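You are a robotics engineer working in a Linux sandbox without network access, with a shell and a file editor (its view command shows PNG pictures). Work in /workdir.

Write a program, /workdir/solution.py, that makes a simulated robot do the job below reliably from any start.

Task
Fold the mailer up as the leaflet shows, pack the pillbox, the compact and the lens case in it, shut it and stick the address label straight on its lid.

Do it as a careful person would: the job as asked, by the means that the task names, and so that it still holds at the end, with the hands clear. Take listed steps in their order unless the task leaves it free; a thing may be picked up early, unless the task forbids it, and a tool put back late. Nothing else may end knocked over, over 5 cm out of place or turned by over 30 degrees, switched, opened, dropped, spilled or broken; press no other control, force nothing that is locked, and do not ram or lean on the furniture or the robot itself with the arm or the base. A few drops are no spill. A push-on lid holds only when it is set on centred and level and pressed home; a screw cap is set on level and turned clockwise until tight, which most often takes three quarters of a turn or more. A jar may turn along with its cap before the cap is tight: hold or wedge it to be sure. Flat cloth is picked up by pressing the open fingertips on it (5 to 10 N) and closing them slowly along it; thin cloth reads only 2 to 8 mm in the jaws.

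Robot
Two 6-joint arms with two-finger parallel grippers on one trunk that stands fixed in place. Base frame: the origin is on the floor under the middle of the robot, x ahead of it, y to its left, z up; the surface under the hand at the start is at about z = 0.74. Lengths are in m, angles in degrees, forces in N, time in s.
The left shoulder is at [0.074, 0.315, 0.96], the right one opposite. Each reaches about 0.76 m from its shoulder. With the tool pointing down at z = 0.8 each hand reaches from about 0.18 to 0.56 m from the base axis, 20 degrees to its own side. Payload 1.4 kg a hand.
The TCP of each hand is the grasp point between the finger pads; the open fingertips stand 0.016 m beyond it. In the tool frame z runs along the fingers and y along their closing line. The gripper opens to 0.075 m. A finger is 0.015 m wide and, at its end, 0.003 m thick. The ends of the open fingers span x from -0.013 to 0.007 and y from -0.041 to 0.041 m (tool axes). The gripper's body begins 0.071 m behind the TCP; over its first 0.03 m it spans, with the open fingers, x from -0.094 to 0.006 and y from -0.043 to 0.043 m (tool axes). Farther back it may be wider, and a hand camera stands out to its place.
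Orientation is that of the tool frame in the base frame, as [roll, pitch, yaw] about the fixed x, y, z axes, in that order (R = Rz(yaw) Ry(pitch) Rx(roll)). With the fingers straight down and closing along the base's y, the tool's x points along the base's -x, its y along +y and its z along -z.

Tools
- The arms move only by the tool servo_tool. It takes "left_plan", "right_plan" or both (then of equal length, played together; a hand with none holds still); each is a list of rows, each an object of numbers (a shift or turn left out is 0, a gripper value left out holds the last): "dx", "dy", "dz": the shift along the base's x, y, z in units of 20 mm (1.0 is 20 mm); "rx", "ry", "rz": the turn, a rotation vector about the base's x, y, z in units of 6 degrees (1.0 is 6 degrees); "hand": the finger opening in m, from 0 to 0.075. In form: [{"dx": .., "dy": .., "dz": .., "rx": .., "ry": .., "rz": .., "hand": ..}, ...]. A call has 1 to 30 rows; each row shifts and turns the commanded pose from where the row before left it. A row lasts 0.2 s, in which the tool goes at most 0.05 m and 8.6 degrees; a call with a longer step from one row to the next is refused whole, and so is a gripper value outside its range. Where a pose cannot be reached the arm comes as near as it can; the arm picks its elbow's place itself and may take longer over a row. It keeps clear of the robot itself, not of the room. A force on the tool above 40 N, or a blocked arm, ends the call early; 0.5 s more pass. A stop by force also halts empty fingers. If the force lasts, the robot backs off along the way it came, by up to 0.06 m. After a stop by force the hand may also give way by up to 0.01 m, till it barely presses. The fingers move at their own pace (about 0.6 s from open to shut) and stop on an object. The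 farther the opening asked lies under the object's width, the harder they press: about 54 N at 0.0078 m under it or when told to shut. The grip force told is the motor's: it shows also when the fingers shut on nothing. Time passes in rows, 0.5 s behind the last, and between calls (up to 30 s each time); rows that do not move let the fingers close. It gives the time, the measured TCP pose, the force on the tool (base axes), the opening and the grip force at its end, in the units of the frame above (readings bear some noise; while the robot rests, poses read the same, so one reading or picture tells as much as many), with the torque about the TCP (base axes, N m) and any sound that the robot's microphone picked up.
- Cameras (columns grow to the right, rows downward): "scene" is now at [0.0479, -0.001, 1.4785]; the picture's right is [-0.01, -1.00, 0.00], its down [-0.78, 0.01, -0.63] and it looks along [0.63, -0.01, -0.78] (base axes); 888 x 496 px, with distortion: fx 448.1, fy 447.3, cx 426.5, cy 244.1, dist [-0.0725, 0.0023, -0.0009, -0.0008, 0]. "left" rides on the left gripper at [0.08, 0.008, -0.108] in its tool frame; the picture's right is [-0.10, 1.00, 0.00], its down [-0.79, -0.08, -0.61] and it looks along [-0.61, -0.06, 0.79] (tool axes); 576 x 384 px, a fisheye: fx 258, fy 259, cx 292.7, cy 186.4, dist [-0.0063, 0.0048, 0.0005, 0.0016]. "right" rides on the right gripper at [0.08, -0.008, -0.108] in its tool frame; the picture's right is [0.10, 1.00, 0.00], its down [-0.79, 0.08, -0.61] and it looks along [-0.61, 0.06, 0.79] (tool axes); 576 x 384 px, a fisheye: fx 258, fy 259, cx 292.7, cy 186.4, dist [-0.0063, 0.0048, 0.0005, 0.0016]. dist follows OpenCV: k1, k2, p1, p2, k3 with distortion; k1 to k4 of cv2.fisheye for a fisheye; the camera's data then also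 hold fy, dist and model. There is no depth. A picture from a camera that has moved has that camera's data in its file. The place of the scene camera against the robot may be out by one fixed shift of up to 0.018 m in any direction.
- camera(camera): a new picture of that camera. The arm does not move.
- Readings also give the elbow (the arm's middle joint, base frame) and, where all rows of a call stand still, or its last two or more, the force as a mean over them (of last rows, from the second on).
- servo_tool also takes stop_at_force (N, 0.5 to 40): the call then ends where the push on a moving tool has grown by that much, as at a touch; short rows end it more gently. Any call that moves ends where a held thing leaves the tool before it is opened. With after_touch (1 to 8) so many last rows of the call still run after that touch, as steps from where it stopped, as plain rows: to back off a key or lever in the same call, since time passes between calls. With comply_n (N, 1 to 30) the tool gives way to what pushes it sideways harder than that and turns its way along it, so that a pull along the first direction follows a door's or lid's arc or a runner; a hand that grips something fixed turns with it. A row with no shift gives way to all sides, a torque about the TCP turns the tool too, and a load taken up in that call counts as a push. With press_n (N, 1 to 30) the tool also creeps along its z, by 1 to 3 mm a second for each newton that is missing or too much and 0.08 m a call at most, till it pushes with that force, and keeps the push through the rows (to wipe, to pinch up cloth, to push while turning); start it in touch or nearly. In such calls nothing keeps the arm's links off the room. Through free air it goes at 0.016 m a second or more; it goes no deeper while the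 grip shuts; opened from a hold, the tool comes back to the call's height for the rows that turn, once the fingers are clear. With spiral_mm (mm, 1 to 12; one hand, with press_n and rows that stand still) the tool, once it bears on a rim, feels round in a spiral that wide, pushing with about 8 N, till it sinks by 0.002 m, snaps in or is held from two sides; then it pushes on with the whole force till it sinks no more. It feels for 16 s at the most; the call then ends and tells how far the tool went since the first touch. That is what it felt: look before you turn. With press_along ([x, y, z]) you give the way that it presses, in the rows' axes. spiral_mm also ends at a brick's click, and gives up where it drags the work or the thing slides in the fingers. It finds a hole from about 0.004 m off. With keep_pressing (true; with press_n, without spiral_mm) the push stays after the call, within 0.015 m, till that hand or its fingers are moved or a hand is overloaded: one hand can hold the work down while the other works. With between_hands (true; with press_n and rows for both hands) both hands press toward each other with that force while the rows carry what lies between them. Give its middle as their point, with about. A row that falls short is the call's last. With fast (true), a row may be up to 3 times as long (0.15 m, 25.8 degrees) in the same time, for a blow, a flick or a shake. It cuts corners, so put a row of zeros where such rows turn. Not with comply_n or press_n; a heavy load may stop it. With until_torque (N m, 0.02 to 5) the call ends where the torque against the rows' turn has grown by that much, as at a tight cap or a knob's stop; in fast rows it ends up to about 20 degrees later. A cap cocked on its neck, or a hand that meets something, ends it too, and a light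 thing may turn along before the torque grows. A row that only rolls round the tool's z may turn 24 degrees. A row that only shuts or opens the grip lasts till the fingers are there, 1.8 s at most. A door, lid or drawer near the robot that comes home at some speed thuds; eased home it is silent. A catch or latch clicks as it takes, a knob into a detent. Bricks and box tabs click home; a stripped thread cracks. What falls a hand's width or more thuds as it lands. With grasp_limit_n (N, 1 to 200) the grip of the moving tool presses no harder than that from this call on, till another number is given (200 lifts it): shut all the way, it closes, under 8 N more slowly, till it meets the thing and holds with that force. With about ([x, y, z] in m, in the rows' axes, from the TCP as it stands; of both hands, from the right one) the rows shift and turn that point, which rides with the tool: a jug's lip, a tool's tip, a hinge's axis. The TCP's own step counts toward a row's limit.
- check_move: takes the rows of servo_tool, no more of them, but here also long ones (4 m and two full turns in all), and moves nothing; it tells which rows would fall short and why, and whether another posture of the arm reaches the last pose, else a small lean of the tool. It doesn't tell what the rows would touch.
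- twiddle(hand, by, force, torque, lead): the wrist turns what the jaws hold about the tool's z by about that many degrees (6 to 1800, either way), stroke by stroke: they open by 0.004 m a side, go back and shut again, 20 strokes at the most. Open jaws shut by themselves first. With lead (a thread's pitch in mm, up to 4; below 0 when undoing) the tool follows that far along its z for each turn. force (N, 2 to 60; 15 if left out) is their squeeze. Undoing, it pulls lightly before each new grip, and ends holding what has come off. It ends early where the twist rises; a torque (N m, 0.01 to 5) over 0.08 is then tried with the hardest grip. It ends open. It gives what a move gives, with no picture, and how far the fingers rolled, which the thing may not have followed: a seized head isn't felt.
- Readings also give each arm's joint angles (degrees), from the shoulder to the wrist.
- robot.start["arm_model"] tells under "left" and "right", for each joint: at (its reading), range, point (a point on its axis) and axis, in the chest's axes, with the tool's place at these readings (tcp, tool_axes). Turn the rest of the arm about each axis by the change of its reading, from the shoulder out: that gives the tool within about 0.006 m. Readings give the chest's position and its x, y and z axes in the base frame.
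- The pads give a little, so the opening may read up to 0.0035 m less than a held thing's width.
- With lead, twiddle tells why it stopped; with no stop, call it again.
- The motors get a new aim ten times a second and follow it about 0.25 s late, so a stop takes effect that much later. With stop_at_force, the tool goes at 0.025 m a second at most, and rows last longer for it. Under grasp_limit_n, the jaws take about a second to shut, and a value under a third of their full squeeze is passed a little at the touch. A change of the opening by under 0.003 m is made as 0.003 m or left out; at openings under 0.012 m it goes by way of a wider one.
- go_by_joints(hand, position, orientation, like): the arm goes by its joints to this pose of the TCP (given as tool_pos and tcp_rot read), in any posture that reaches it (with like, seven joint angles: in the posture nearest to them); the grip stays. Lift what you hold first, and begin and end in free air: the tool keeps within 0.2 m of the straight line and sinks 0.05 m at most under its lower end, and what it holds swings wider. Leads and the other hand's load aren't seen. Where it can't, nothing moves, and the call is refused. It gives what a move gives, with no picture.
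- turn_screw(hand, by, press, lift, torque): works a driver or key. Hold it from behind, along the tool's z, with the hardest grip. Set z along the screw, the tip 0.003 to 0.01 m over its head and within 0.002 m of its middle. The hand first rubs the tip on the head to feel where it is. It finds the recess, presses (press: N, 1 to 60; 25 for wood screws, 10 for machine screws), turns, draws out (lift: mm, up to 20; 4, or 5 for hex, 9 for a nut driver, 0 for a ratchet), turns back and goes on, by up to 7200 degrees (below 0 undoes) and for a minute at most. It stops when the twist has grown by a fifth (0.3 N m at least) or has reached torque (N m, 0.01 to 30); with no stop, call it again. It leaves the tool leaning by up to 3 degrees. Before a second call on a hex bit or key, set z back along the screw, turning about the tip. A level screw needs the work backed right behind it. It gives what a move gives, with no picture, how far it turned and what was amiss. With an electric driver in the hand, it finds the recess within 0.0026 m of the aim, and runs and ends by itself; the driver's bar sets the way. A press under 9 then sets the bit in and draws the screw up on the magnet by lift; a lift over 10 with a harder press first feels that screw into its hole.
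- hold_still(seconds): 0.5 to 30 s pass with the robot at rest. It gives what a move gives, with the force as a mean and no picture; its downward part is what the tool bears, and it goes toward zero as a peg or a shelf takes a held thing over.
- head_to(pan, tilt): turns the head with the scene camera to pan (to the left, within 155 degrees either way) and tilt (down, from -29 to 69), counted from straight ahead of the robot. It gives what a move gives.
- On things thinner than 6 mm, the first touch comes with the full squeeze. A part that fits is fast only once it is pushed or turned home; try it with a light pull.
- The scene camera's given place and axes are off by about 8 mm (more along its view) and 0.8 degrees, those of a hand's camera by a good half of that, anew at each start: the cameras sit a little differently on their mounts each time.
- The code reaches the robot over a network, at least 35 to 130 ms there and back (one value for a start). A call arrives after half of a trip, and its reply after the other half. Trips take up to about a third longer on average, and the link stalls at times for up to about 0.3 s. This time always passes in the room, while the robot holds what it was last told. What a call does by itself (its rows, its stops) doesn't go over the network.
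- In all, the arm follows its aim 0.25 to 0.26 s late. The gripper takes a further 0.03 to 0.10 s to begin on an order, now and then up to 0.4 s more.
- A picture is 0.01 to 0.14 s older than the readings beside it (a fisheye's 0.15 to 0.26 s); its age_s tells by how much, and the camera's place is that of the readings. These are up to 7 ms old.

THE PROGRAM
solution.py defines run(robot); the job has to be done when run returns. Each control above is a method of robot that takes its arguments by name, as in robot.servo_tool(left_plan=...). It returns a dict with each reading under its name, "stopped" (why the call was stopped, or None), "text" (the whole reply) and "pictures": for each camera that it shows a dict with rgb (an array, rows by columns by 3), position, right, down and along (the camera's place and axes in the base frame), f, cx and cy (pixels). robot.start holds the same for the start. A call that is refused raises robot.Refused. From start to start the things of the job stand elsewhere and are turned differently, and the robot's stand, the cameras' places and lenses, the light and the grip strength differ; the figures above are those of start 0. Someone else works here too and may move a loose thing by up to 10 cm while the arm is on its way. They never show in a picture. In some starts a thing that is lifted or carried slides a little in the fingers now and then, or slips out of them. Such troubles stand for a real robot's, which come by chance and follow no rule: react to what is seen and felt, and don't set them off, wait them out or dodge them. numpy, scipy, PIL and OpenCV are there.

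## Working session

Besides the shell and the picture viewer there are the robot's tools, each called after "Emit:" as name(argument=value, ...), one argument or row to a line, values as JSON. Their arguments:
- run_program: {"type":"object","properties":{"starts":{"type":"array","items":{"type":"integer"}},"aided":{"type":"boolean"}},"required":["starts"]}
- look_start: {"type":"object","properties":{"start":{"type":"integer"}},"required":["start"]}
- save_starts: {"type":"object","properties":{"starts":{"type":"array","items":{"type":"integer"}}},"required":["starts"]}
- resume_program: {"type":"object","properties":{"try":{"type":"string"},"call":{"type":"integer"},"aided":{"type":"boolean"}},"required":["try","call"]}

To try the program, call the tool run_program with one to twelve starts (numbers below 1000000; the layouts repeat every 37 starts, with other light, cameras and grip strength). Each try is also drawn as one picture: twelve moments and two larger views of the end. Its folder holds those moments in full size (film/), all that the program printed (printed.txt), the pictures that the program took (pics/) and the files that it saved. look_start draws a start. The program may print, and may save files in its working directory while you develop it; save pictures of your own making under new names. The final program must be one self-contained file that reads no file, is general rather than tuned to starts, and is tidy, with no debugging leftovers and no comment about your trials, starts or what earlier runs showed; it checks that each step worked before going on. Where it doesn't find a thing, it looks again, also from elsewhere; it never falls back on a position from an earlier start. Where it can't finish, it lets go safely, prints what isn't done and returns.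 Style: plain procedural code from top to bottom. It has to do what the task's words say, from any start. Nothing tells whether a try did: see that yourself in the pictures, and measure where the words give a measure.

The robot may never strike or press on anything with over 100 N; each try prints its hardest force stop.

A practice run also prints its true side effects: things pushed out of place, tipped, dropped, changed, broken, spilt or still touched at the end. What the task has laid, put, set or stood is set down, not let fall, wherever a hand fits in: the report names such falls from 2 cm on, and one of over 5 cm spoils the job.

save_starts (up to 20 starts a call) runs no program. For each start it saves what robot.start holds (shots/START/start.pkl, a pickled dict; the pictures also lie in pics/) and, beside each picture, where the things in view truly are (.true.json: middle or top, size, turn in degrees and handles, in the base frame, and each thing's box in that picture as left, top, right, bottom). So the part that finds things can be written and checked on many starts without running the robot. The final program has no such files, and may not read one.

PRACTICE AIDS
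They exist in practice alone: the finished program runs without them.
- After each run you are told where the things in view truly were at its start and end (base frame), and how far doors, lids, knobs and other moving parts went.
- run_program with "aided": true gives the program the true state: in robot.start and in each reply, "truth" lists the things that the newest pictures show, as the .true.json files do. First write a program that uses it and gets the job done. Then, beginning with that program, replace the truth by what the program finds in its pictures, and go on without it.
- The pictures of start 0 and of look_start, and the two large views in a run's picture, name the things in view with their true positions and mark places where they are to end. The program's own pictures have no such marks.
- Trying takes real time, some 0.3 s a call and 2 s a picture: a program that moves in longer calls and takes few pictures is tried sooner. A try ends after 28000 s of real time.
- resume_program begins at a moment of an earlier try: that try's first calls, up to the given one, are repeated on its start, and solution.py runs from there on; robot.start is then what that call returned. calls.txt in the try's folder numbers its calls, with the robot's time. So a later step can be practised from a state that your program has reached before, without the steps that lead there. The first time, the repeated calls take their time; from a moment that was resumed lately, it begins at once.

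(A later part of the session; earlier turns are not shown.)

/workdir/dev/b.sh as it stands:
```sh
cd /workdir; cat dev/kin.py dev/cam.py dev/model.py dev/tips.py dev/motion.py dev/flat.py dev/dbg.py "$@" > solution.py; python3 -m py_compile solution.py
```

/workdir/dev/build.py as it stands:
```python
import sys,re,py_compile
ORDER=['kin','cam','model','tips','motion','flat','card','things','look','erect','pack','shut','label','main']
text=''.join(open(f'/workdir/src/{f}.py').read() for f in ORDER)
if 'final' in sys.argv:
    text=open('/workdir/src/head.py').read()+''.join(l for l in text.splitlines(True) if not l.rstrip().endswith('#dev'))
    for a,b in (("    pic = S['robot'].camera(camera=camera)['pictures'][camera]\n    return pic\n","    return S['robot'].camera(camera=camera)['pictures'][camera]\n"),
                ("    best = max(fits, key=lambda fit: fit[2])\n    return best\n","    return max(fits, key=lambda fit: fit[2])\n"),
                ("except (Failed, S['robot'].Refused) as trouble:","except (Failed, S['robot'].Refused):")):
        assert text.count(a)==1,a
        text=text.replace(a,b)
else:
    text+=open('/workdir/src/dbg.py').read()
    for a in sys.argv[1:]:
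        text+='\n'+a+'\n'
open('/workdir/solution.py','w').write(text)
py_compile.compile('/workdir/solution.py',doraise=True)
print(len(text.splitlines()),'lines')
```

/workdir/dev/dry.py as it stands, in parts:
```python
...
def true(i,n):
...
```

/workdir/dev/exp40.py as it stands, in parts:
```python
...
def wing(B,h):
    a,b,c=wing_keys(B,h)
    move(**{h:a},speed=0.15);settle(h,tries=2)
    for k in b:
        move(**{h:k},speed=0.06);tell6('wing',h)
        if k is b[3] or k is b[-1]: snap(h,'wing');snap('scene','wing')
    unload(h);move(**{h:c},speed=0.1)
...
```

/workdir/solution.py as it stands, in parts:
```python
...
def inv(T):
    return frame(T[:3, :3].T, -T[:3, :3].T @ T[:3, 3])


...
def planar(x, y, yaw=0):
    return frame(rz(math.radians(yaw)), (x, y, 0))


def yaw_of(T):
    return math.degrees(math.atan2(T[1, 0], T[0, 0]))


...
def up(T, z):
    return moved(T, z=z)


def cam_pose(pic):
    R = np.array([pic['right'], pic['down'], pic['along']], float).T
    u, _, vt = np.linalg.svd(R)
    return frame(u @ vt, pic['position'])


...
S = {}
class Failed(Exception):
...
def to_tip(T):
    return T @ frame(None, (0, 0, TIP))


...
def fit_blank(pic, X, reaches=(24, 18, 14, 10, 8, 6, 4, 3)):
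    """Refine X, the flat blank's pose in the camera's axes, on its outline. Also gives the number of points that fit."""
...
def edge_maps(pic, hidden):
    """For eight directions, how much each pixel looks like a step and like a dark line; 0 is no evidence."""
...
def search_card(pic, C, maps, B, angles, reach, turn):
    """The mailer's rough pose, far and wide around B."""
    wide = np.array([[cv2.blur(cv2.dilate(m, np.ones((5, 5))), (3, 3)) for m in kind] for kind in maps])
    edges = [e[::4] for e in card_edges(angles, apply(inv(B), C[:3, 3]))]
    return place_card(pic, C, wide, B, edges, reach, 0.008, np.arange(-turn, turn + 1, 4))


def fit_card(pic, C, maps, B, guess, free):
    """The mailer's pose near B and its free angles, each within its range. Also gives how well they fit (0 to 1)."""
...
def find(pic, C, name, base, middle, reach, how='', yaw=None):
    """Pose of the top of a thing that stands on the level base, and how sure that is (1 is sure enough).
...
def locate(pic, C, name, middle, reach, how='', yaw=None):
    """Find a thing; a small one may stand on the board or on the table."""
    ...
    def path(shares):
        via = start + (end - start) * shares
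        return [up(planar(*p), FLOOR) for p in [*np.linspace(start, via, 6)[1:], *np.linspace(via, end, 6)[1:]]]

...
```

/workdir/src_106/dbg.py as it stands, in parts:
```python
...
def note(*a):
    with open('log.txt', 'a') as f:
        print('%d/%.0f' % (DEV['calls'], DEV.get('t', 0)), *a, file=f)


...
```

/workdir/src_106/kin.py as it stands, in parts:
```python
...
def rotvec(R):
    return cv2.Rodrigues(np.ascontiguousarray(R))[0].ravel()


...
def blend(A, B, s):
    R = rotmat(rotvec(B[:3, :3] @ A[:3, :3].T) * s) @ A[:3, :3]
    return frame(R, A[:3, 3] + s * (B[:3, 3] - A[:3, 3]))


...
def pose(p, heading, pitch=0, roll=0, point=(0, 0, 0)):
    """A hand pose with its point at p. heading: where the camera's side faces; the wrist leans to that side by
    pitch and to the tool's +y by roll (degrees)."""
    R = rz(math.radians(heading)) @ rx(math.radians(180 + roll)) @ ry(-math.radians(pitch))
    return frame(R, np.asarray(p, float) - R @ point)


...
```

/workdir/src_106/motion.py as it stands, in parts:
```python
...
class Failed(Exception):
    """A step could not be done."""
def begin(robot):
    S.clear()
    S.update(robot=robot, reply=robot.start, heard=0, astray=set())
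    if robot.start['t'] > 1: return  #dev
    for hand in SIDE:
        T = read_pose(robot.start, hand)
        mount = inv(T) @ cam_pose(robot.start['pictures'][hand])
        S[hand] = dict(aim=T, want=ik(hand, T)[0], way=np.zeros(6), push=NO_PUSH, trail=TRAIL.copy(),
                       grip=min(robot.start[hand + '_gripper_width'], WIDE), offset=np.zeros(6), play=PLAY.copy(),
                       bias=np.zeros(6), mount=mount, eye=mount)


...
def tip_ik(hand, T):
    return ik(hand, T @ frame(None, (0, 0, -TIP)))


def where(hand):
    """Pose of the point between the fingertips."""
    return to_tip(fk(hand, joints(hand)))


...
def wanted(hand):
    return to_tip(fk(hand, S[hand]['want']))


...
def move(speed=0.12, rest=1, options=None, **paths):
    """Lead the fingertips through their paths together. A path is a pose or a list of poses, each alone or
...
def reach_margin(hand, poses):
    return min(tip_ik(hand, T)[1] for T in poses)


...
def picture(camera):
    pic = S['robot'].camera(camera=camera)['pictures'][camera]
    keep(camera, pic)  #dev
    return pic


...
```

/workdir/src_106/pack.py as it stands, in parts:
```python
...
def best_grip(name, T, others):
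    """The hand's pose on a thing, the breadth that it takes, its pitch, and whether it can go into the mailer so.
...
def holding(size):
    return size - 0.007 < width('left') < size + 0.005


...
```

View /tmp/a.png

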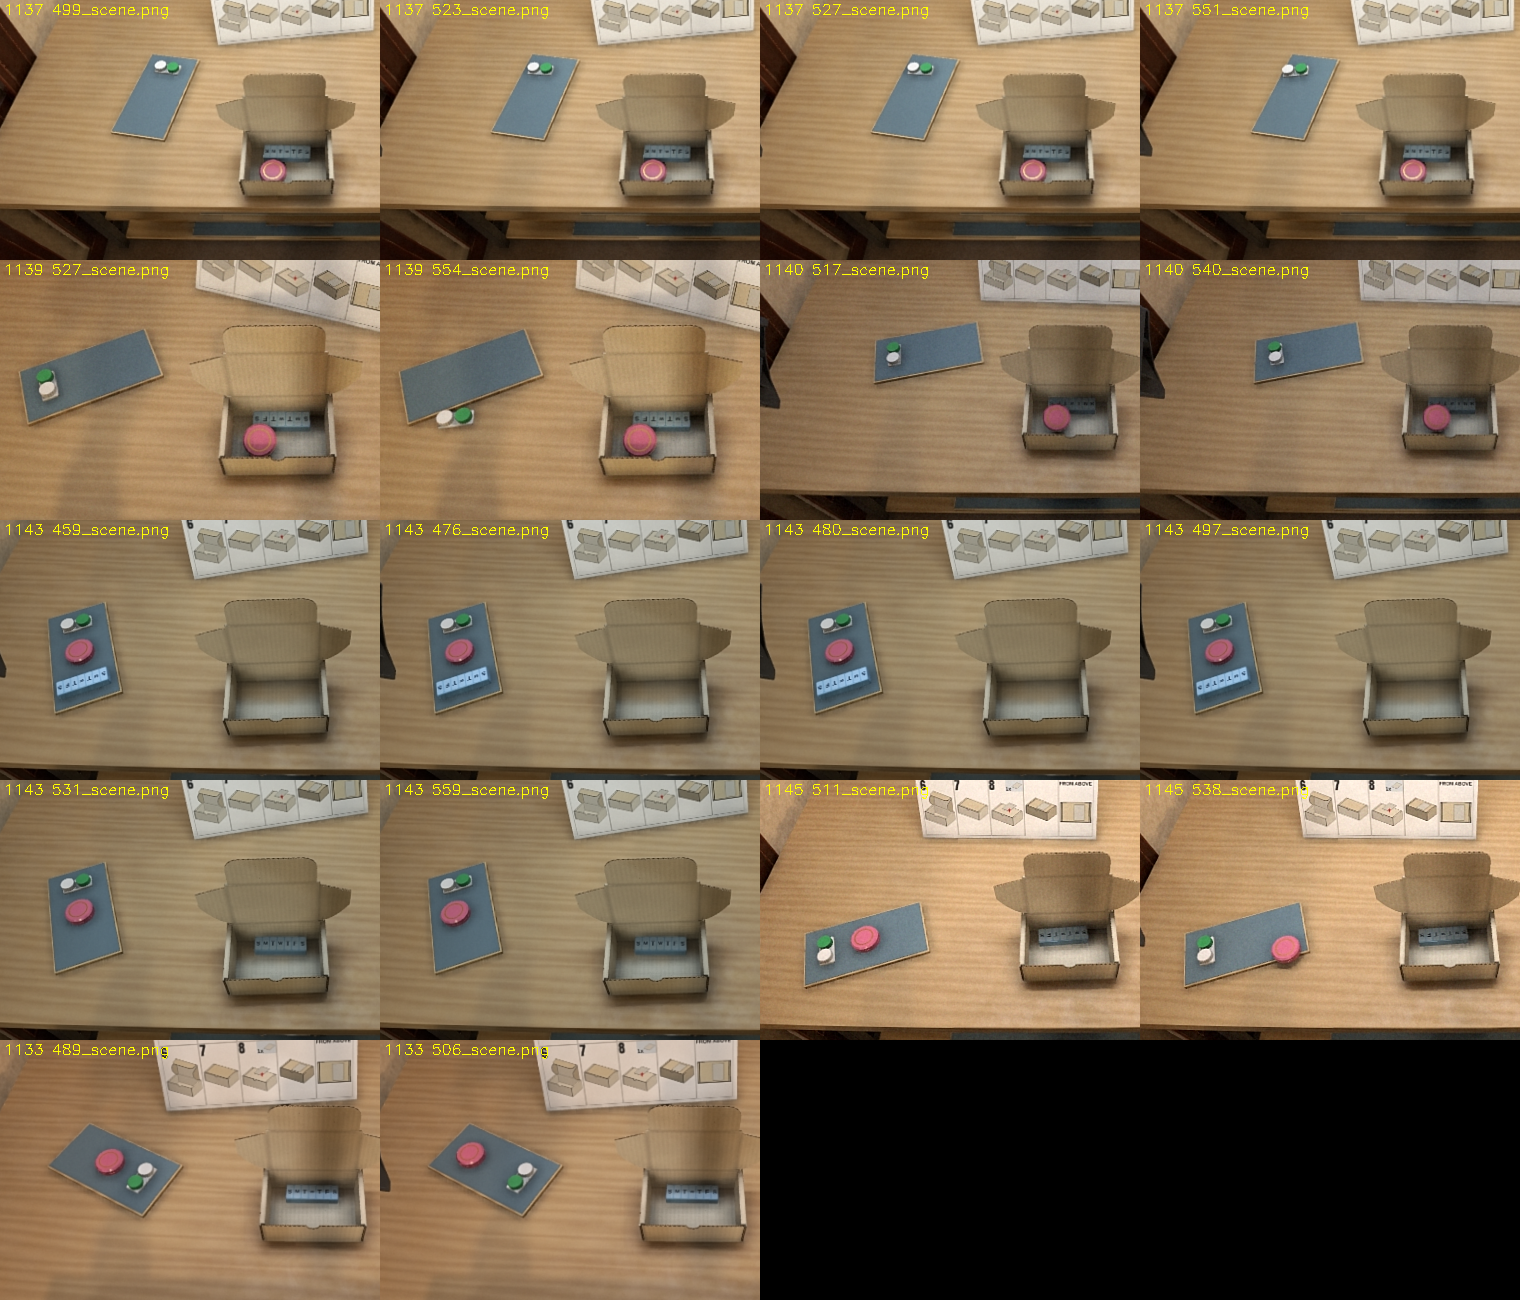

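```bash
cd /workdir && cat > dev/t43.py <<'E'
import sys,glob,cv2,os,json,numpy as np
sys.path.insert(0,'/workdir')
import solution as s
def load(f):
    p=json.load(open(f[:-4]+'.json')); p['rgb']=cv2.imread(f)[...,::-1].copy(); return p
for d in sorted(sum((glob.glob('/workdir/runs/%s*'%a) for a in sys.argv[1:]),[])):
    fs=[f for f in sorted(glob.glob(d+'/pics/*left.png')) if int(os.path.basename(f).split('_')[0])>300]
    out=[]
    for f in fs:
        p=load(f); C=s.cam_pose(p)
        # where the tool points
        mid=(C[:3,3]+C[:3,2]*(0.768-C[2,3])/C[2,2])[:2]
        best=[]
        for name in s.PACKING:
            r=max((s.find(p,C,name,b,mid,0.045,' close by') for b in (0.74,0.75,0.76)),key=lambda r:r[1])
            best.append((r[1],name[0]))
        out.append(os.path.basename(f)[:3]+':'+'/'.join('%.2f'%b[0] for b in best))
    print(os.path.basename(d)[9:],' '.join(out),flush=True)
E
cat runs/106_start1143/pics/$(ls runs/106_start1143/pics | grep left.json | tail -1); timeout 560 python3 dev/t43.py 106 107
python3 - <<'E'
import cv2,glob,os,numpy as np
ims=[]
for r,k in (('106_start1143',(0,1,2)),('106_start1137',(2,3,4))):
    fs=[f for f in sorted(glob.glob('/workdir/runs/%s/pics/*left.png'%r)) if int(os.path.basename(f).split('_')[0])>300]
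    ims.append(np.hstack([cv2.imread(fs[i]) for i in k]))
cv2.imwrite('/tmp/a.png',np.vstack(ims))
E
```

```text
{"position": [0.2597, 0.2366, 0.8751], "right": [0.0887, 0.9959, 0.0151], "down": [0.431, -0.052, 0.9008], "along": [0.898, -0.0734, -0.4338], "f": 258.0, "cx": 292.7, "cy": 186.4, "fy": 259.0, "dist": [-0.0063, 0.0048, 0.0005, 0.0016], "model": "fisheye", "age_s": 0.226}1134 449:1.19/0.01/0.54 480:0.67/0.00/1.93 509:0.51/0.01/1.42
1135 455:0.99/0.02/0.39 488:1.06/0.00/1.98 520:0.11/0.01/0.34
1136 469:1.39/0.01/0.50 501:1.37/0.01/2.99 534:0.24/0.01/0.51
1137 438:1.82/0.01/0.28 470:1.32/0.83/3.05 503:0.00/0.01/0.59 531:0.00/0.01/0.32 559:0.00/0.02/0.17 582:0.23/0.00/0.36
1138 506:1.28/0.03/0.25 540:0.44/0.01/0.29 571:0.34/0.00/1.54
1139 465:1.23/0.04/0.23 498:0.31/0.03/0.20 530:0.27/0.00/1.86 561:0.43/0.00/1.96
1140 454:0.75/0.00/0.37 488:0.42/0.00/0.70 520:0.11/0.00/0.47 548:0.06/0.00/0.41
1141 451:1.13/0.02/0.25 481:0.53/0.01/0.33 512:0.20/0.00/1.21
1142 505:1.09/0.01/0.33 530:1.29/0.00/0.50 562:0.53/0.01/0.34 595:0.24/0.00/0.61
1143 463:1.28/0.01/0.46 484:1.44/0.01/0.52 503:1.43/0.00/0.45 535:0.58/0.00/2.03 567:0.72/0.01/2.02 600:0.20/0.01/1.46 625:0.02/0.00/0.47
1144 491:1.43/0.01/0.46 522:1.13/0.01/2.88 553:0.03/0.01/0.39
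1145 481:1.36/0.01/0.32 515:0.49/0.00/0.25 546:0.46/0.00/0.30 574:0.49/0.02/1.93
1110 491:1.16/0.00/0.52 521:0.87/0.00/2.68 552:0.16/0.00/0.38
1111 484:1.12/0.05/0.29 517:0.45/0.01/0.35 548:0.23/0.00/0.56
1113 463:1.18/0.02/0.29 497:1.19/0.01/3.06 530:0.14/0.01/0.29
1114 441:1.06/0.03/0.42 473:0.69/0.61/0.94 502:0.27/0.02/1.93
1115 460:1.57/0.03/0.23 494:0.53/0.29/0.31 526:0.36/0.01/1.92
1116 446:1.52/0.01/0.39 480:0.45/0.66/0.38 513:0.52/0.00/0.49
1117 502:0.96/0.03/0.24 536:0.49/0.00/0.30 565:0.18/0.00/0.35
1118 426:1.37/0.02/0.58 472:0.50/0.00/0.45 503:0.19/0.01/0.51
1119 487:1.60/0.01/0.39 521:0.51/0.02/0.40 553:0.25/0.02/0.44
1120 464:1.23/0.02/0.30 498:0.23/0.00/0.37 530:0.17/0.00/0.76
1133 459:1.44/0.02/0.45 493:0.61/0.01/0.55 513:0.45/0.01/0.43 541:0.39/0.00/0.60
1146 476:0.87/0.03/0.25 510:0.74/0.00/2.90 543:0.02/0.00/0.15 561:0.18/0.01/0.44
```

View /tmp/a.png

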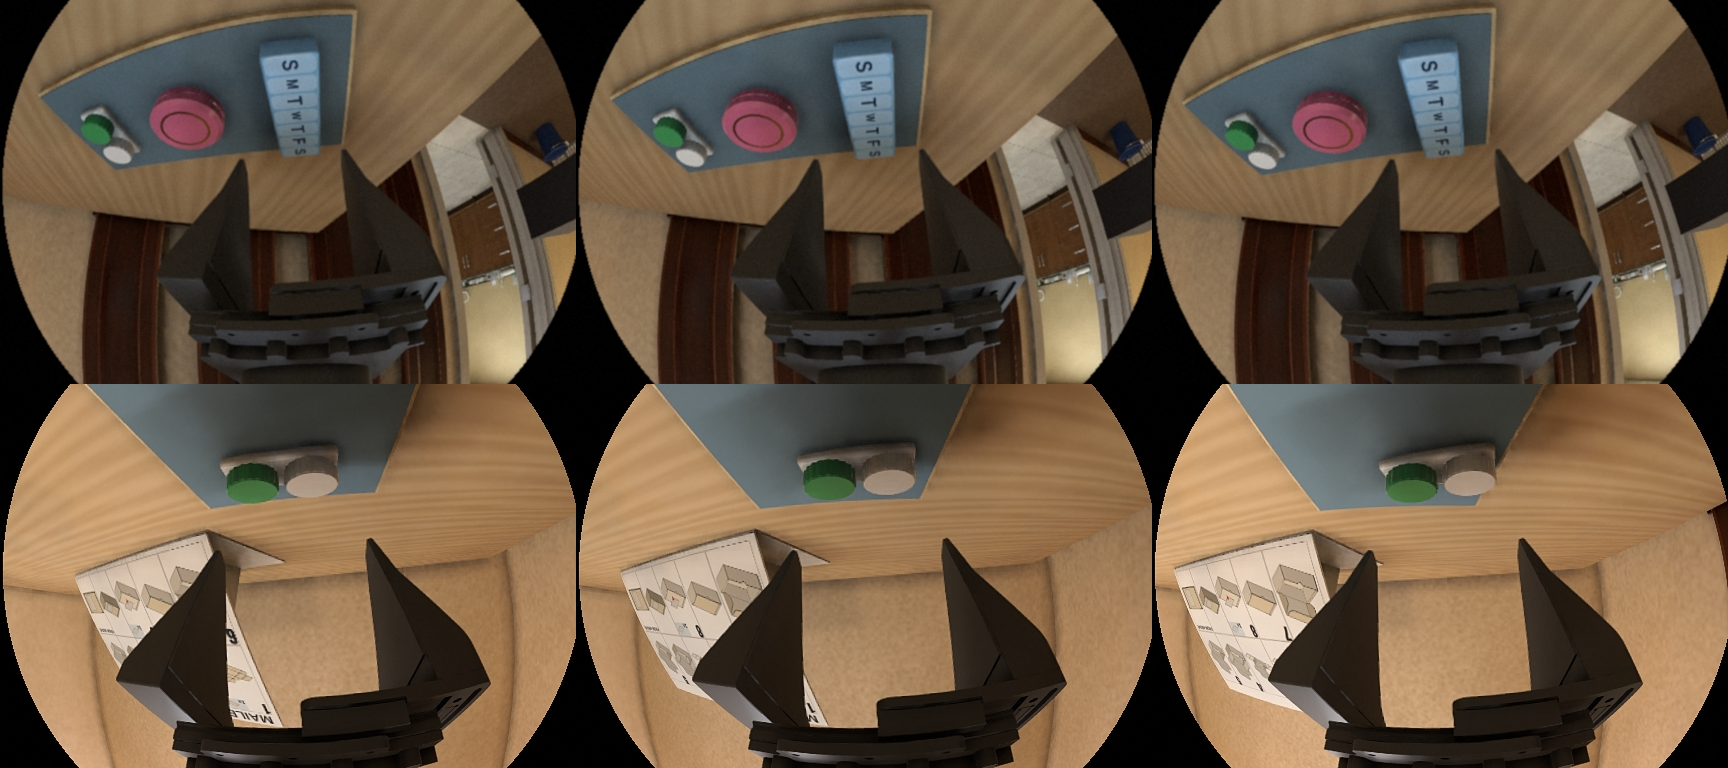

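```bash
cd /workdir && cmp solution.py dev/final_106.py && echo "solution = tested final" && cat > dev/t43.py <<'E'
import sys,glob,cv2,os,json,numpy as np
sys.path.insert(0,'/workdir')
import solution as s
def load(f):
    p=json.load(open(f[:-4]+'.json')); p['rgb']=cv2.imread(f)[...,::-1].copy(); return p
M=s.cam_pose(dict(position=[0.08,0.008,-0.108],right=[-0.10,1,0],down=[-0.79,-0.08,-0.61],along=[-0.61,-0.06,0.79]))
for d in sorted(sum((glob.glob('/workdir/runs/%s*'%a) for a in sys.argv[1:]),[])):
    fs=[f for f in sorted(glob.glob(d+'/pics/*left.png')) if int(os.path.basename(f).split('_')[0])>300]
    out=[]
    for f in fs:
        p=load(f); C=s.cam_pose(p)
        mid=s.to_tip(C@s.inv(M))[:2,3]
        best=max((s.find(p,C,name,b,mid,0.03,' close by')[1],name[0]) for b in (0.74,0.75,0.76) for name in s.PACKING)
        out.append('%s%.2f'%best[::-1])
    print(os.path.basename(d)[9:],' '.join(out),flush=True)
E
timeout 560 python3 dev/t43.py 106 107; grep -h "hover pillbox" runs/10[0-5]*/printed.txt | awk '{for(i=1;i<=NF;i++) if($i=="pillbox") print $(i+1)}' | sort -n | tr '\n' ' '
```

```text
solution = tested final
1134 p2.04 c2.46 l2.37
1135 p1.94 c2.74 l2.69
1136 p2.00 c2.78 l2.63
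1137 p2.20 c2.53 l2.31 l2.21 l2.13 l3.37
1138 p1.98 c2.61 l2.97
1139 p1.86 c2.27 l2.71 l2.74
1140 p1.94 c2.46 l2.02 l2.17
1141 p2.05 c2.53 l2.79
1142 p2.08 p2.14 c2.51 l2.76
1143 p2.03 p2.04 p2.03 c2.51 c2.57 l2.34 l3.33
1144 p1.96 c2.40 l2.10
1145 p1.97 c2.65 c2.67 l2.17
1110 p1.83 c2.64 l2.16
1111 p1.90 c2.70 l2.97
1113 c2.27 c2.54 l2.46
1114 p1.69 c2.61 l2.53
1115 p1.91 c2.46 l2.12
1116 p1.97 c2.83 l2.99
1117 p1.73 c2.11 l2.00
1118 p1.60 c2.68 l2.35
1119 p1.80 c2.31 l2.72
1120 p1.79 c2.26 l2.81
1133 p1.95 c2.42 c2.35 l2.71
1146 p1.83 c2.28 l1.99 l3.06
```

```bash
cd /workdir && cat > dev/t44.py <<'E'
import sys,glob,cv2,os,json,numpy as np
sys.path.insert(0,'/workdir')
import solution as s
np.set_printoptions(precision=3,suppress=True)
def load(f):
    p=json.load(open(f[:-4]+'.json')); p['rgb']=cv2.imread(f)[...,::-1].copy(); return p
d='/workdir/runs/106_start1143/pics/'
p=load(d+'003_scene.png'); C=s.cam_pose(p)
B=s.up(s.planar(0.439,0.04,17),s.FLOOR)
maps=s.edge_maps(p,np.zeros(p['rgb'].shape[:2]))
X,n=s.fit_blank(p,s.inv(C)@s.fit_card(p,C,maps,s.search_card(p,C,maps,B,{},0.06,8),{},{})[0],(8,6,4,3,3)); C=B@s.inv(X); print(n)
M=s.cam_pose(dict(position=[0.08,0.008,-0.108],right=[-0.10,1,0],down=[-0.79,-0.08,-0.61],along=[-0.61,-0.06,0.79]))
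for a,b in (('459','463'),('480','484'),('501','503')):
    p=load(d+a+'_scene.png')
    s.S['board'],sure=s.locate(p,C,'board',(0.46,0.38),0.3)
    print('board',s.S['board'][:3,3],s.yaw_of(s.S['board']),sure)
    T,sure=s.locate(p,C,'pillbox',(0.46,0.22),0.4); print(' scene',T[:3,3],s.yaw_of(T),sure)
    h=load(d+b+'_left.png'); E=s.cam_pose(h); tip=s.to_tip(E@s.inv(M)); print(' tip',tip[:3,3],s.yaw_of(tip))
    U,sure=s.locate(h,E,'pillbox',T[:2,3],0.03,' close by',s.yaw_of(T)); print(' close',U[:3,3],s.yaw_of(U),sure)
    for base in (0.74,0.75,0.76):
        U,sure=s.find(h,E,'pillbox',base,T[:2,3],0.03,' close by'); print('   ',base,U[:3,3],s.yaw_of(U),sure)
E
python3 dev/t44.py
```

```text
428
board [0.524 0.475 0.75 ] -67.5 2.1169851507459367
 scene [0.446 0.438 0.768] -66.5 1.3120050231615703
 tip [0.45  0.437 0.806] -65.70463882573321
 close [0.448 0.433 0.768] -65.0 1.8676689692905972
    0.74 [0.443 0.445 0.758] -65.5 2.0240661076137
    0.75 [0.448 0.433 0.768] -65.0 1.8676689692905972
    0.76 [0.454 0.418 0.778] -63.50000000000001 1.6750037670135498
board [0.524 0.475 0.75 ] -67.5 2.1188523088182722
 scene [0.446 0.438 0.768] -66.5 1.31142967277103
 tip [0.449 0.437 0.804] -65.6630827791795
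 close [0.448 0.433 0.768] -65.0 1.8972226551600866
    0.74 [0.443 0.445 0.758] -65.5 2.0414769649505615
    0.75 [0.448 0.433 0.768] -65.0 1.8972226551600866
    0.76 [0.453 0.42  0.778] -63.50000000000001 1.6923410551888602
board [0.524 0.475 0.75 ] -67.5 2.118252175194877
 scene [0.446 0.438 0.768] -66.5 1.313102079762353
 tip [0.45  0.437 0.804] -65.77121846589269
 close [0.455 0.432 0.768] -65.0 1.8592420646122525
    0.74 [0.45  0.445 0.758] -65.5 2.030167579650879
    0.75 [0.455 0.432 0.768] -65.0 1.8592420646122525
    0.76 [0.46  0.418 0.778] -63.50000000000001 1.6746820722307478
```

```bash
cd /workdir && python3 - <<'E'
import numpy as np, solution as s
s.S['box']=s.up(s.planar(0.42,0.05,0),s.FLOOR)
oth=[(s.S['box'],0.14,0.21),(s.up(s.planar(0.521,0.467),0.767),0.056,0.056)]
prev=None
for x,y,a in ((0.446,0.438,-66.5),(0.448,0.436,-67),(0.448,0.436,-66),(0.448,0.433,-65),(0.448,0.436,-64),(0.452,0.433,-66)):
    G,size,pitch,direct=s.best_grip('pillbox',s.up(s.planar(x,y,a),0.768),oth)
    prev=G if prev is None else prev
    print(x,y,a,'-> heading %.0f pitch %d'%(s.yaw_of(G),pitch),direct,'margin %.3f'%s.reach_margin('left',[G,s.up(G,.06)]),'on the way %.2f'%s.reach_margin('left',[s.blend(s.up(prev,.05),s.up(G,.05),t) for t in np.linspace(0,1,20)]))
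for a in (-67,113):
    G=s.pose((0.448,0.436,0.755),a,26,0,s.PADS); print(a,np.degrees(s.tip_ik('left',G)[0]).round(),s.reach_margin('left',[G,s.up(G,.06)]))
E
```

```text
0.446 0.438 -66.5 -> heading 114 pitch 26 True margin 0.458 on the way 0.46
0.448 0.436 -67 -> heading -67 pitch 26 True margin 0.314 on the way 0.31
0.448 0.436 -66 -> heading -66 pitch 26 True margin 0.295 on the way -1.08
0.448 0.433 -65 -> heading -65 pitch 26 True margin 0.269 on the way -1.08
0.448 0.436 -64 -> heading -64 pitch 26 True margin 0.257 on the way -1.07
0.452 0.433 -66 -> heading 114 pitch 26 True margin 0.487 on the way 0.46
-67 [  14.   45.   91.   49.  -26. -100.] 0.31426110679179153
113 [25. 43. 94. 44. 26. 92.] 0.45574188520289916
```

```bash
cd /workdir; for n in "lens case" pillbox compact; do echo "$n:"; grep -h "gripped $n" runs/09*/printed.txt runs/10[0-5]*/printed.txt | sed "s/.*gripped $n//" | awk '{printf "%s/%s\n",$1,$2}' | sort -n | awk '{a[NR]=$0} END{for(i=1;i<=NR;i++) if(i<=8||i>NR-14) printf "%s ",a[i]; print "n="NR}'; done; grep -H "was missed" runs/09*/printed.txt runs/10[0-5]*/printed.txt | grep -E "lens|compact|pillbox" | cut -c1-140; python3 - <<'E'
import json,glob
f=sorted(glob.glob('/workdir/shots/*/pics/*scene*.true.json'))[0]
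d=json.load(open(f)); d=d if isinstance(d,list) else d.get('things',d)
for t in (d if isinstance(d,list) else d.items()):
    if any(k in str(t)[:60] for k in ('lens','compact','pillbox')): print(str(t)[:220])
E
sed -n 461,475p runs/106_start1137/calls.txt | tr '\n' ';'; echo; sed -n 517,530p runs/106_start1137/calls.txt | tr '\n' ';'; echo; sed -n 478,492p runs/106_start1140/calls.txt | tr '\n' ';'; echo; sed -n 491,509p runs/106_start1143/calls.txt | tr '\n' ';'
```

```text
lens case:
n=0
pillbox:
n=0
compact:
n=0
{'name': 'pillbox', 'centre': [0.403, 0.433, 0.759], 'size': [0.098, 0.032, 0.018], 'yaw': 62.0, 'tilt': 0, 'foot_top_z': [0.75, 0.768], 'box': [152, 316, 207, 358]}
{'name': 'compact', 'centre': [0.474, 0.395, 0.758], 'size': [0.056, 0.056, 0.017], 'yaw': 62.0, 'tilt': 0, 'foot_top_z': [0.75, 0.767], 'box': [195, 289, 228, 318]}
{'name': 'lens case', 'centre': [0.544, 0.357, 0.758], 'size': [0.062, 0.03, 0.017], 'yaw': 62.0, 'tilt': 0, 'foot_top_z': [0.75, 0.767], 'box': [225, 261, 257, 286]}
461 875.2 s servo_tool;462 875.2 s camera;463 877.4 s servo_tool;464 878.3 s servo_tool;465 879.3 s servo_tool;466 880.3 s servo_tool;467 881.3 s servo_tool;468 882.9 s servo_tool;469 888.3 s servo_tool;470 889.5 s servo_tool;471 890.9 s servo_tool;472 891.6 s servo_tool;473 893.0 s servo_tool;474 893.8 s go_by_joints;475 894.8 s servo_tool;
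517 954.3 s servo_tool;518 954.4 s camera;519 956.0 s servo_tool;520 957.0 s servo_tool;521 958.0 s servo_tool;522 958.9 s servo_tool;523 959.9 s servo_tool;524 961.3 s servo_tool;525 963.3 s servo_tool;526 965.7 s servo_tool;527 969.9 s servo_tool;528 970.9 s servo_tool;529 971.9 s servo_tool;530 973.0 s servo_tool;
478 887.4 s servo_tool;479 887.4 s camera;480 889.2 s servo_tool;481 890.1 s servo_tool;482 891.1 s servo_tool;483 892.0 s servo_tool;484 893.0 s servo_tool;485 894.4 s servo_tool;486 897.5 s servo_tool;487 898.7 s servo_tool;488 900.0 s servo_tool;489 900.8 s servo_tool;490 902.1 s servo_tool;491 902.9 s go_by_joints;492 903.9 s servo_tool;
491 907.6 s servo_tool;492 907.6 s camera;493 909.1 s servo_tool;494 910.1 s servo_tool;495 911.0 s servo_tool;496 912.0 s servo_tool;497 913.0 s servo_tool;498 914.5 s servo_tool;499 916.9 s servo_tool;500 919.7 s servo_tool;501 920.7 s servo_tool;502 921.4 s servo_tool;503 925.0 s servo_tool;504 926.1 s servo_tool;505 927.3 s servo_tool;506 928.1 s servo_tool;507 929.4 s servo_tool;508 930.2 s go_by_joints;509 931.4 s servo_tool;
```

```bash
cd /workdir; cmp solution.py dev/final_106.py && echo "solution = tested final"; grep -h "gripped" runs/105*/printed.txt | head -3; grep -h "hover" runs/105*/printed.txt | head -3; ls runs/105_start160; wc -l runs/105_start160/*.txt
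```

```text
solution = tested final
calls.txt
film
film.png
log.pkl
log.txt
pics
printed.txt
solution.py
state_1.pkl
state_169.pkl
state_191.pkl
state_230.pkl
state_255.pkl
state_303.pkl
state_351.pkl
state_399.pkl
state_462.pkl
state_49.pkl
state_508.pkl
state_53.pkl
state_539.pkl
state_592.pkl
state_634.pkl
state_674.pkl
state_743.pkl
state_84.pkl
  802 runs/105_start160/calls.txt
  263 runs/105_start160/log.txt
    1 runs/105_start160/printed.txt
 1066 total
```

```bash
cd /workdir && for n in "lens case" pillbox compact; do echo "$n:"; grep -h "gripped $n" runs/09*/log.txt runs/10[0-5]*/log.txt | sed "s/.*gripped $n//" | awk '{printf "%s/%s\n",$1,$2}' | sort -n | awk '{a[NR]=$0} END{for(i=1;i<=NR;i++) if(i<=5||i>NR-10) printf "%s ",a[i]; print "n="NR}'; done; grep -H "was missed" runs/09*/log.txt runs/10[0-5]*/log.txt | grep -E "lens|compact|pillbox" | cut -c1-120; echo; grep -H "TROUBLE" runs/105*/log.txt | cut -c1-120
```

```text
lens case:
0.0/26 0.0004/26 0.0223/26 0.0244/26 0.0261/26 0.0293/26 0.0293/26 0.0294/26 0.0294/26 0.0294/32 0.0295/32 0.0597/32 0.0611/26 0.0613/32 0.0619/32 n=52
pillbox:
0.0312/26 0.0312/26 0.0314/26 0.0314/26 0.0315/26 0.0317/26 0.0317/26 0.0317/26 0.0317/26 0.0317/32 0.0318/26 0.0318/26 0.0318/26 0.0325/26 0.0325/26 n=50
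compact:
0.0542/26 0.0542/26 0.0542/26 0.0544/26 0.0544/26 0.055/26 0.0551/26 0.0551/26 0.0551/26 0.0551/26 0.0551/26 0.0551/26 0.0552/26 0.0552/26 0.0552/26 n=46
runs/098_start138/log.txt:602/1008 TROUBLE the lens case was missed
runs/098_start141/log.txt:585/980 TROUBLE the lens case was missed
runs/104_start114/log.txt:552/943 TROUBLE the lens case was missed

runs/105_start150/log.txt:567/1028 TROUBLE the lens case was moved
runs/105_start160/log.txt:546/938 TROUBLE the lens case was moved
runs/105_start162/log.txt:154/279 TROUBLE the front wall has slipped from the fingers
```

```bash
cd /workdir && for r in 098_start138 098_start141 104_start114; do echo == $r; grep -E "lens case" runs/$r/log.txt | tail -12 | cut -c1-150; done; sed -n 1,66p src/pack.py; sed -n 106,119p src/dbg.py
```

```text
== 098_start138
538/905 spot lens case 2.04 [666. 350. 767.] -104 err [ 9.8 -6.6] -4
542/914 hover lens case 1.86 [ 5. -2.  0.] -3.5
549/923 gripped lens case 0.0619 32 False
563/942 spot lens case 1.71 [405. 185. 757.] -177 err [2.8 2.4] -3
567/950 hover lens case 3.42 [-1.  0.  0.] 1.5
574/959 gripped lens case 0.0291 26 True
591/983 spot lens case 0.66 [415. -28. 757.] 86 err [-1.2  2.4] -8
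593/988 spot lens case 1.78 [423. -24. 757.] 78 err [6.8 6.4] -15
597/997 hover lens case 1.70 [-10. -10.   0.] 12.0
602/1008 gripped lens case 0.0004 26 True
602/1008 TROUBLE the lens case was missed
619/1026 packed lens case 1.08 [ -8.3 -32.5] 87.45 out -9.5
== 098_start141
548/933 ===== packing the lens case 08:07:51
552/934 spot lens case 2.01 [601. 415. 767.] 16 err [-3.2  4.3] 2
556/943 hover lens case 0.40 [-38.  23.   0.] 3.5
556/943 TROUBLE the lens case was moved
574/961 spot lens case 2.02 [638. 325. 767.] 18 err [-1.2  4.3] 2
578/969 hover lens case 2.09 [0. 2. 0.] 2.0
585/980 gripped lens case 0.0223 26 True
585/980 TROUBLE the lens case was missed
603/998 spot lens case 1.99 [642. 324. 767.] 21 err [-1.2  4.3] 2
607/1006 hover lens case 1.94 [5. 3. 0.] 3.0
613/1015 gripped lens case 0.0273 32 True
629/1041 packed lens case 1.64 [ -8.5 -17.3] -112.19999999999997 out -20.5
== 104_start114
475/823 spot lens case 2.11 [604. 305. 767.] -106 err [ 6.8 -2.5] -4
509/878 spot lens case 2.11 [604. 306. 767.] -104 err [ 6.8 -1.5] -2
537/922 ===== packing the lens case 12:29:43
541/923 spot lens case 2.13 [604. 306. 767.] -104 err [ 6.8 -1.5] -2
545/932 hover lens case 2.40 [-4.  1.  0.] -0.0
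552/943 gripped lens case 0.0 26 True
552/943 TROUBLE the lens case was missed
570/962 spot lens case 2.15 [613. 305. 767.] -112 err [ 7.8 -2.5] -5
574/971 hover lens case 2.09 [-8. -1.  0.] 4.0
580/979 gripped lens case 0.0295 32 True
612/1030 packed lens case 3.14 [-11.3 -29.9] 92


# For each thing: its length and width, its place in the mailer, and the hand's heading there with its roll on
# the way in and at the floor.
PACKING = {'pillbox': (0.098, 0.032, (0.022, 0.0), 90, -16, -16), 'compact': (0.056, 0.056, (-0.008, 0.03), 180, -6, -6),
           'lens case': (0.062, 0.03, (-0.012, -0.031), 90, -10, -2)}
PADS = (0.002, 0, 0)


def in_mailer(T):
    return outside(T[:3, 3], S['box'], 0.113, 0.16) < 0


def best_grip(name, T, others):
    """The hand's pose on a thing, the breadth that it takes, its pitch, and whether it can go into the mailer so.
    Its camera keeps clear of the lid, and its fingers of the others, each an oblong as (pose, length, breadth)."""
    length, breadth = PACKING[name][:2]
    base = T[2, 3] - STANDS[name][0]
    turns = {'pillbox': (0, 180), 'lens case': (0, 90, 180, 270), 'compact': range(0, 360, 15)}[name]
    found = []
    for turn, pitch, roll in itertools.product(turns, (26, 20, 32, 38, 42), (0, 4, -4, 8, -8, 13, -13)):
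        lengthwise = name == 'lens case' and turn % 180 > 0
        size = length if lengthwise else breadth
        half = min(size + 0.024, WIDE) / 2
        z = base + 0.0045 + 0.7 * half * abs(math.sin(math.radians(roll)))
        G = pose((*T[:2, 3], z), yaw_of(T) + turn, pitch, roll, PADS)
        fingers = apply(G, list(itertools.product((-0.012, 0.007), (-half - 0.008, half + 0.008), (0,))))
        from_lid = outside(apply(G, (0.085, 0, -0.125)), S['box'] @ planar(0.0565, 0), 0.07, 0.34)
        free = min(0.01, from_lid, *(outside(fingers, *other) for other in others))
        direct = pitch <= 32 and abs(roll) <= 4 and not lengthwise
        cost = abs(pitch - 26) / 12 + abs(roll) / 6 + 2 * (not direct) - 200 * free + abs((yaw_of(T) + turn) % 360 - 170) / 150
        if reach_margin('left', [G, up(G, 0.06)]) > 0.04:
            found.append((cost, G, size, pitch, direct))
    if not found:
        raise Failed('the %s is out of reach' % name)
    return min(found, key=lambda grip: grip[0])[1:]


def holding(size):
    return size - 0.007 < width('left') < size + 0.005


def pick_up(name, T, others):
    """Take a thing with the left hand, and turn the hand away from the lid's wing. Gives the grip's figures."""
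    G, size, _, _ = best_grip(name, T, others)
    opening = min(size + 0.024, WIDE)
    over = max((moved(G, -back, 0, 0.13) for back in (0, 0.03, 0.06)), key=lambda P: min(reach_margin('left', [P]), 0.1))
    move(0.18, left=[(over, opening), up(G, 0.05)])
    settle('left', within=0.002, tries=2)
    seen, sure = locate(picture('left'), eye_of('left'), name, T[:2, 3], 0.03, ' close by', yaw_of(T))
    note('hover', name, '%.2f' % sure, (seen - T)[:3, 3] * 1000, '%.1f' % yaw_of(inv(T) @ seen))  #dev
    if sure < 1 or np.linalg.norm(seen[:2, 3] - T[:2, 3]) > 0.025:
        raise Failed('the %s was moved' % name)
    G, size, pitch, direct = best_grip(name, seen, others)
    move(left=[(up(G, 0.05), min(size + 0.024, WIDE)), up(G, 0.022)])
    settle('left')
    move(0.05, left=G)
    stay('left', 2, 0.0, grasp_limit_n=15)
    note('gripped', name, width('left'), pitch, direct)  #dev
    if not holding(size):
        raise Failed('the %s was missed' % name)
    S['load'] = inv(G) @ up(seen, -STANDS[name][0])
    x, y, _ = local('left')[:3, 3]
    move(0.1, left=[up(G, 0.04), S['box'] @ pose((0.75 * x, max(y, 0.18 + 0.45 * x), 0.052), 160, pitch, 0, PADS)])
    return size, pitch, direct

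def tell(tag, hand, camera=None):
    A = {}
    if DEV['peek']:
        c = camera or hand
        pic = S['robot'].camera(camera=c)['pictures'][c]
        A = true_angles()
        SEEN.update(A)
        keep(c, pic)
        LOG[-1]['tag'] = tag
    r, B = S['reply'], inv(S['box'])
    D = where(hand) @ inv(wanted(hand))
    keys = DEV.get('show') or [hand + k for k in (' outer', ' top', ' inner')]
    note('>>', len(LOG) - 1, tag, hand, 'at', (B @ where(hand))[:3, 3] * 1000, 'off', B[:3, :3] @ (where(hand) - wanted(hand))[:3, 3] * 1000, 'rot', B[:3, :3] @ np.degrees(rotvec(D[:3, :3])), 'Fz', r[hand + '_ft_force'][2], 'g', r[hand + '_gripper_width'], r[hand + '_grip_force'], [A.get(k) for k in keys])
```

```bash
cd /workdir && python3 - <<'E'
def sub(f,a,b):
    p='/workdir/src/'+f; s=open(p).read(); assert s.count(a)==1,(f,a,s.count(a)); open(p,'w').write(s.replace(a,b))
sub('pack.py',"def best_grip(name, T, others):","def best_grip(name, T, others, like=None):")
sub('pack.py','each an oblong as (pose, length, breadth)."""','each an oblong as (pose, length, breadth).\n    With like, a pose that is turned little from that one is preferred."""')
sub('pack.py',"        if reach_margin('left', [G, up(G, 0.06)]) > 0.04:","        if like is not None:\n            cost += np.linalg.norm(rotvec((inv(like) @ G)[:3, :3]))\n        if reach_margin('left', [G, up(G, 0.06)]) > 0.04:")
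sub('pack.py',"best_grip(name, seen, others)","best_grip(name, seen, others, G)")
sub('pack.py','''    """Take a thing with the left hand, and turn the hand away from the lid's wing. Gives the grip's figures."""''',
 '''    """Take a thing with the left hand, a little lower after a miss, and turn the hand away from the lid's wing.\n    Gives the grip's figures."""''')
sub('pack.py',"    move(0.05, left=G)\n","    move(0.05, left=up(G, -0.002 * min(S['misses'], 2)))\n    picture('left'), note('down', (where('left') - wanted('left'))[:3, 3] * 1000)  #dev\n")
sub('pack.py',"    if not holding(size):\n        raise Failed('the %s was missed' % name)","    picture('left')  #dev\n    S['misses'] = 0 if holding(size) else S['misses'] + 1\n    if S['misses']:\n        raise Failed('the %s was missed' % name)")
sub('motion.py',"heard=0, astray","heard=0, misses=0, astray")
E
python3 dev/build.py "DEV['stop']='folding the left wing in'"; sed -n 121,130p src/dbg.py
```

```text
2272 lines
def checkpoint(name):
    S['reply'] = S['robot'].hold_still(seconds=0.5)
    pickle.dump((name, state(), DEV, SEEN, S['reply']['t'], S['reply']['left_tool_pos']), open('state_%d.pkl' % DEV['calls'], 'wb'))
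    pickle.dump(LOG, open('log.pkl', 'wb'))
    note('=====', name, time.strftime('%H:%M:%S'))
    if name == DEV['stop']:
        finish()
        raise SystemExit
```

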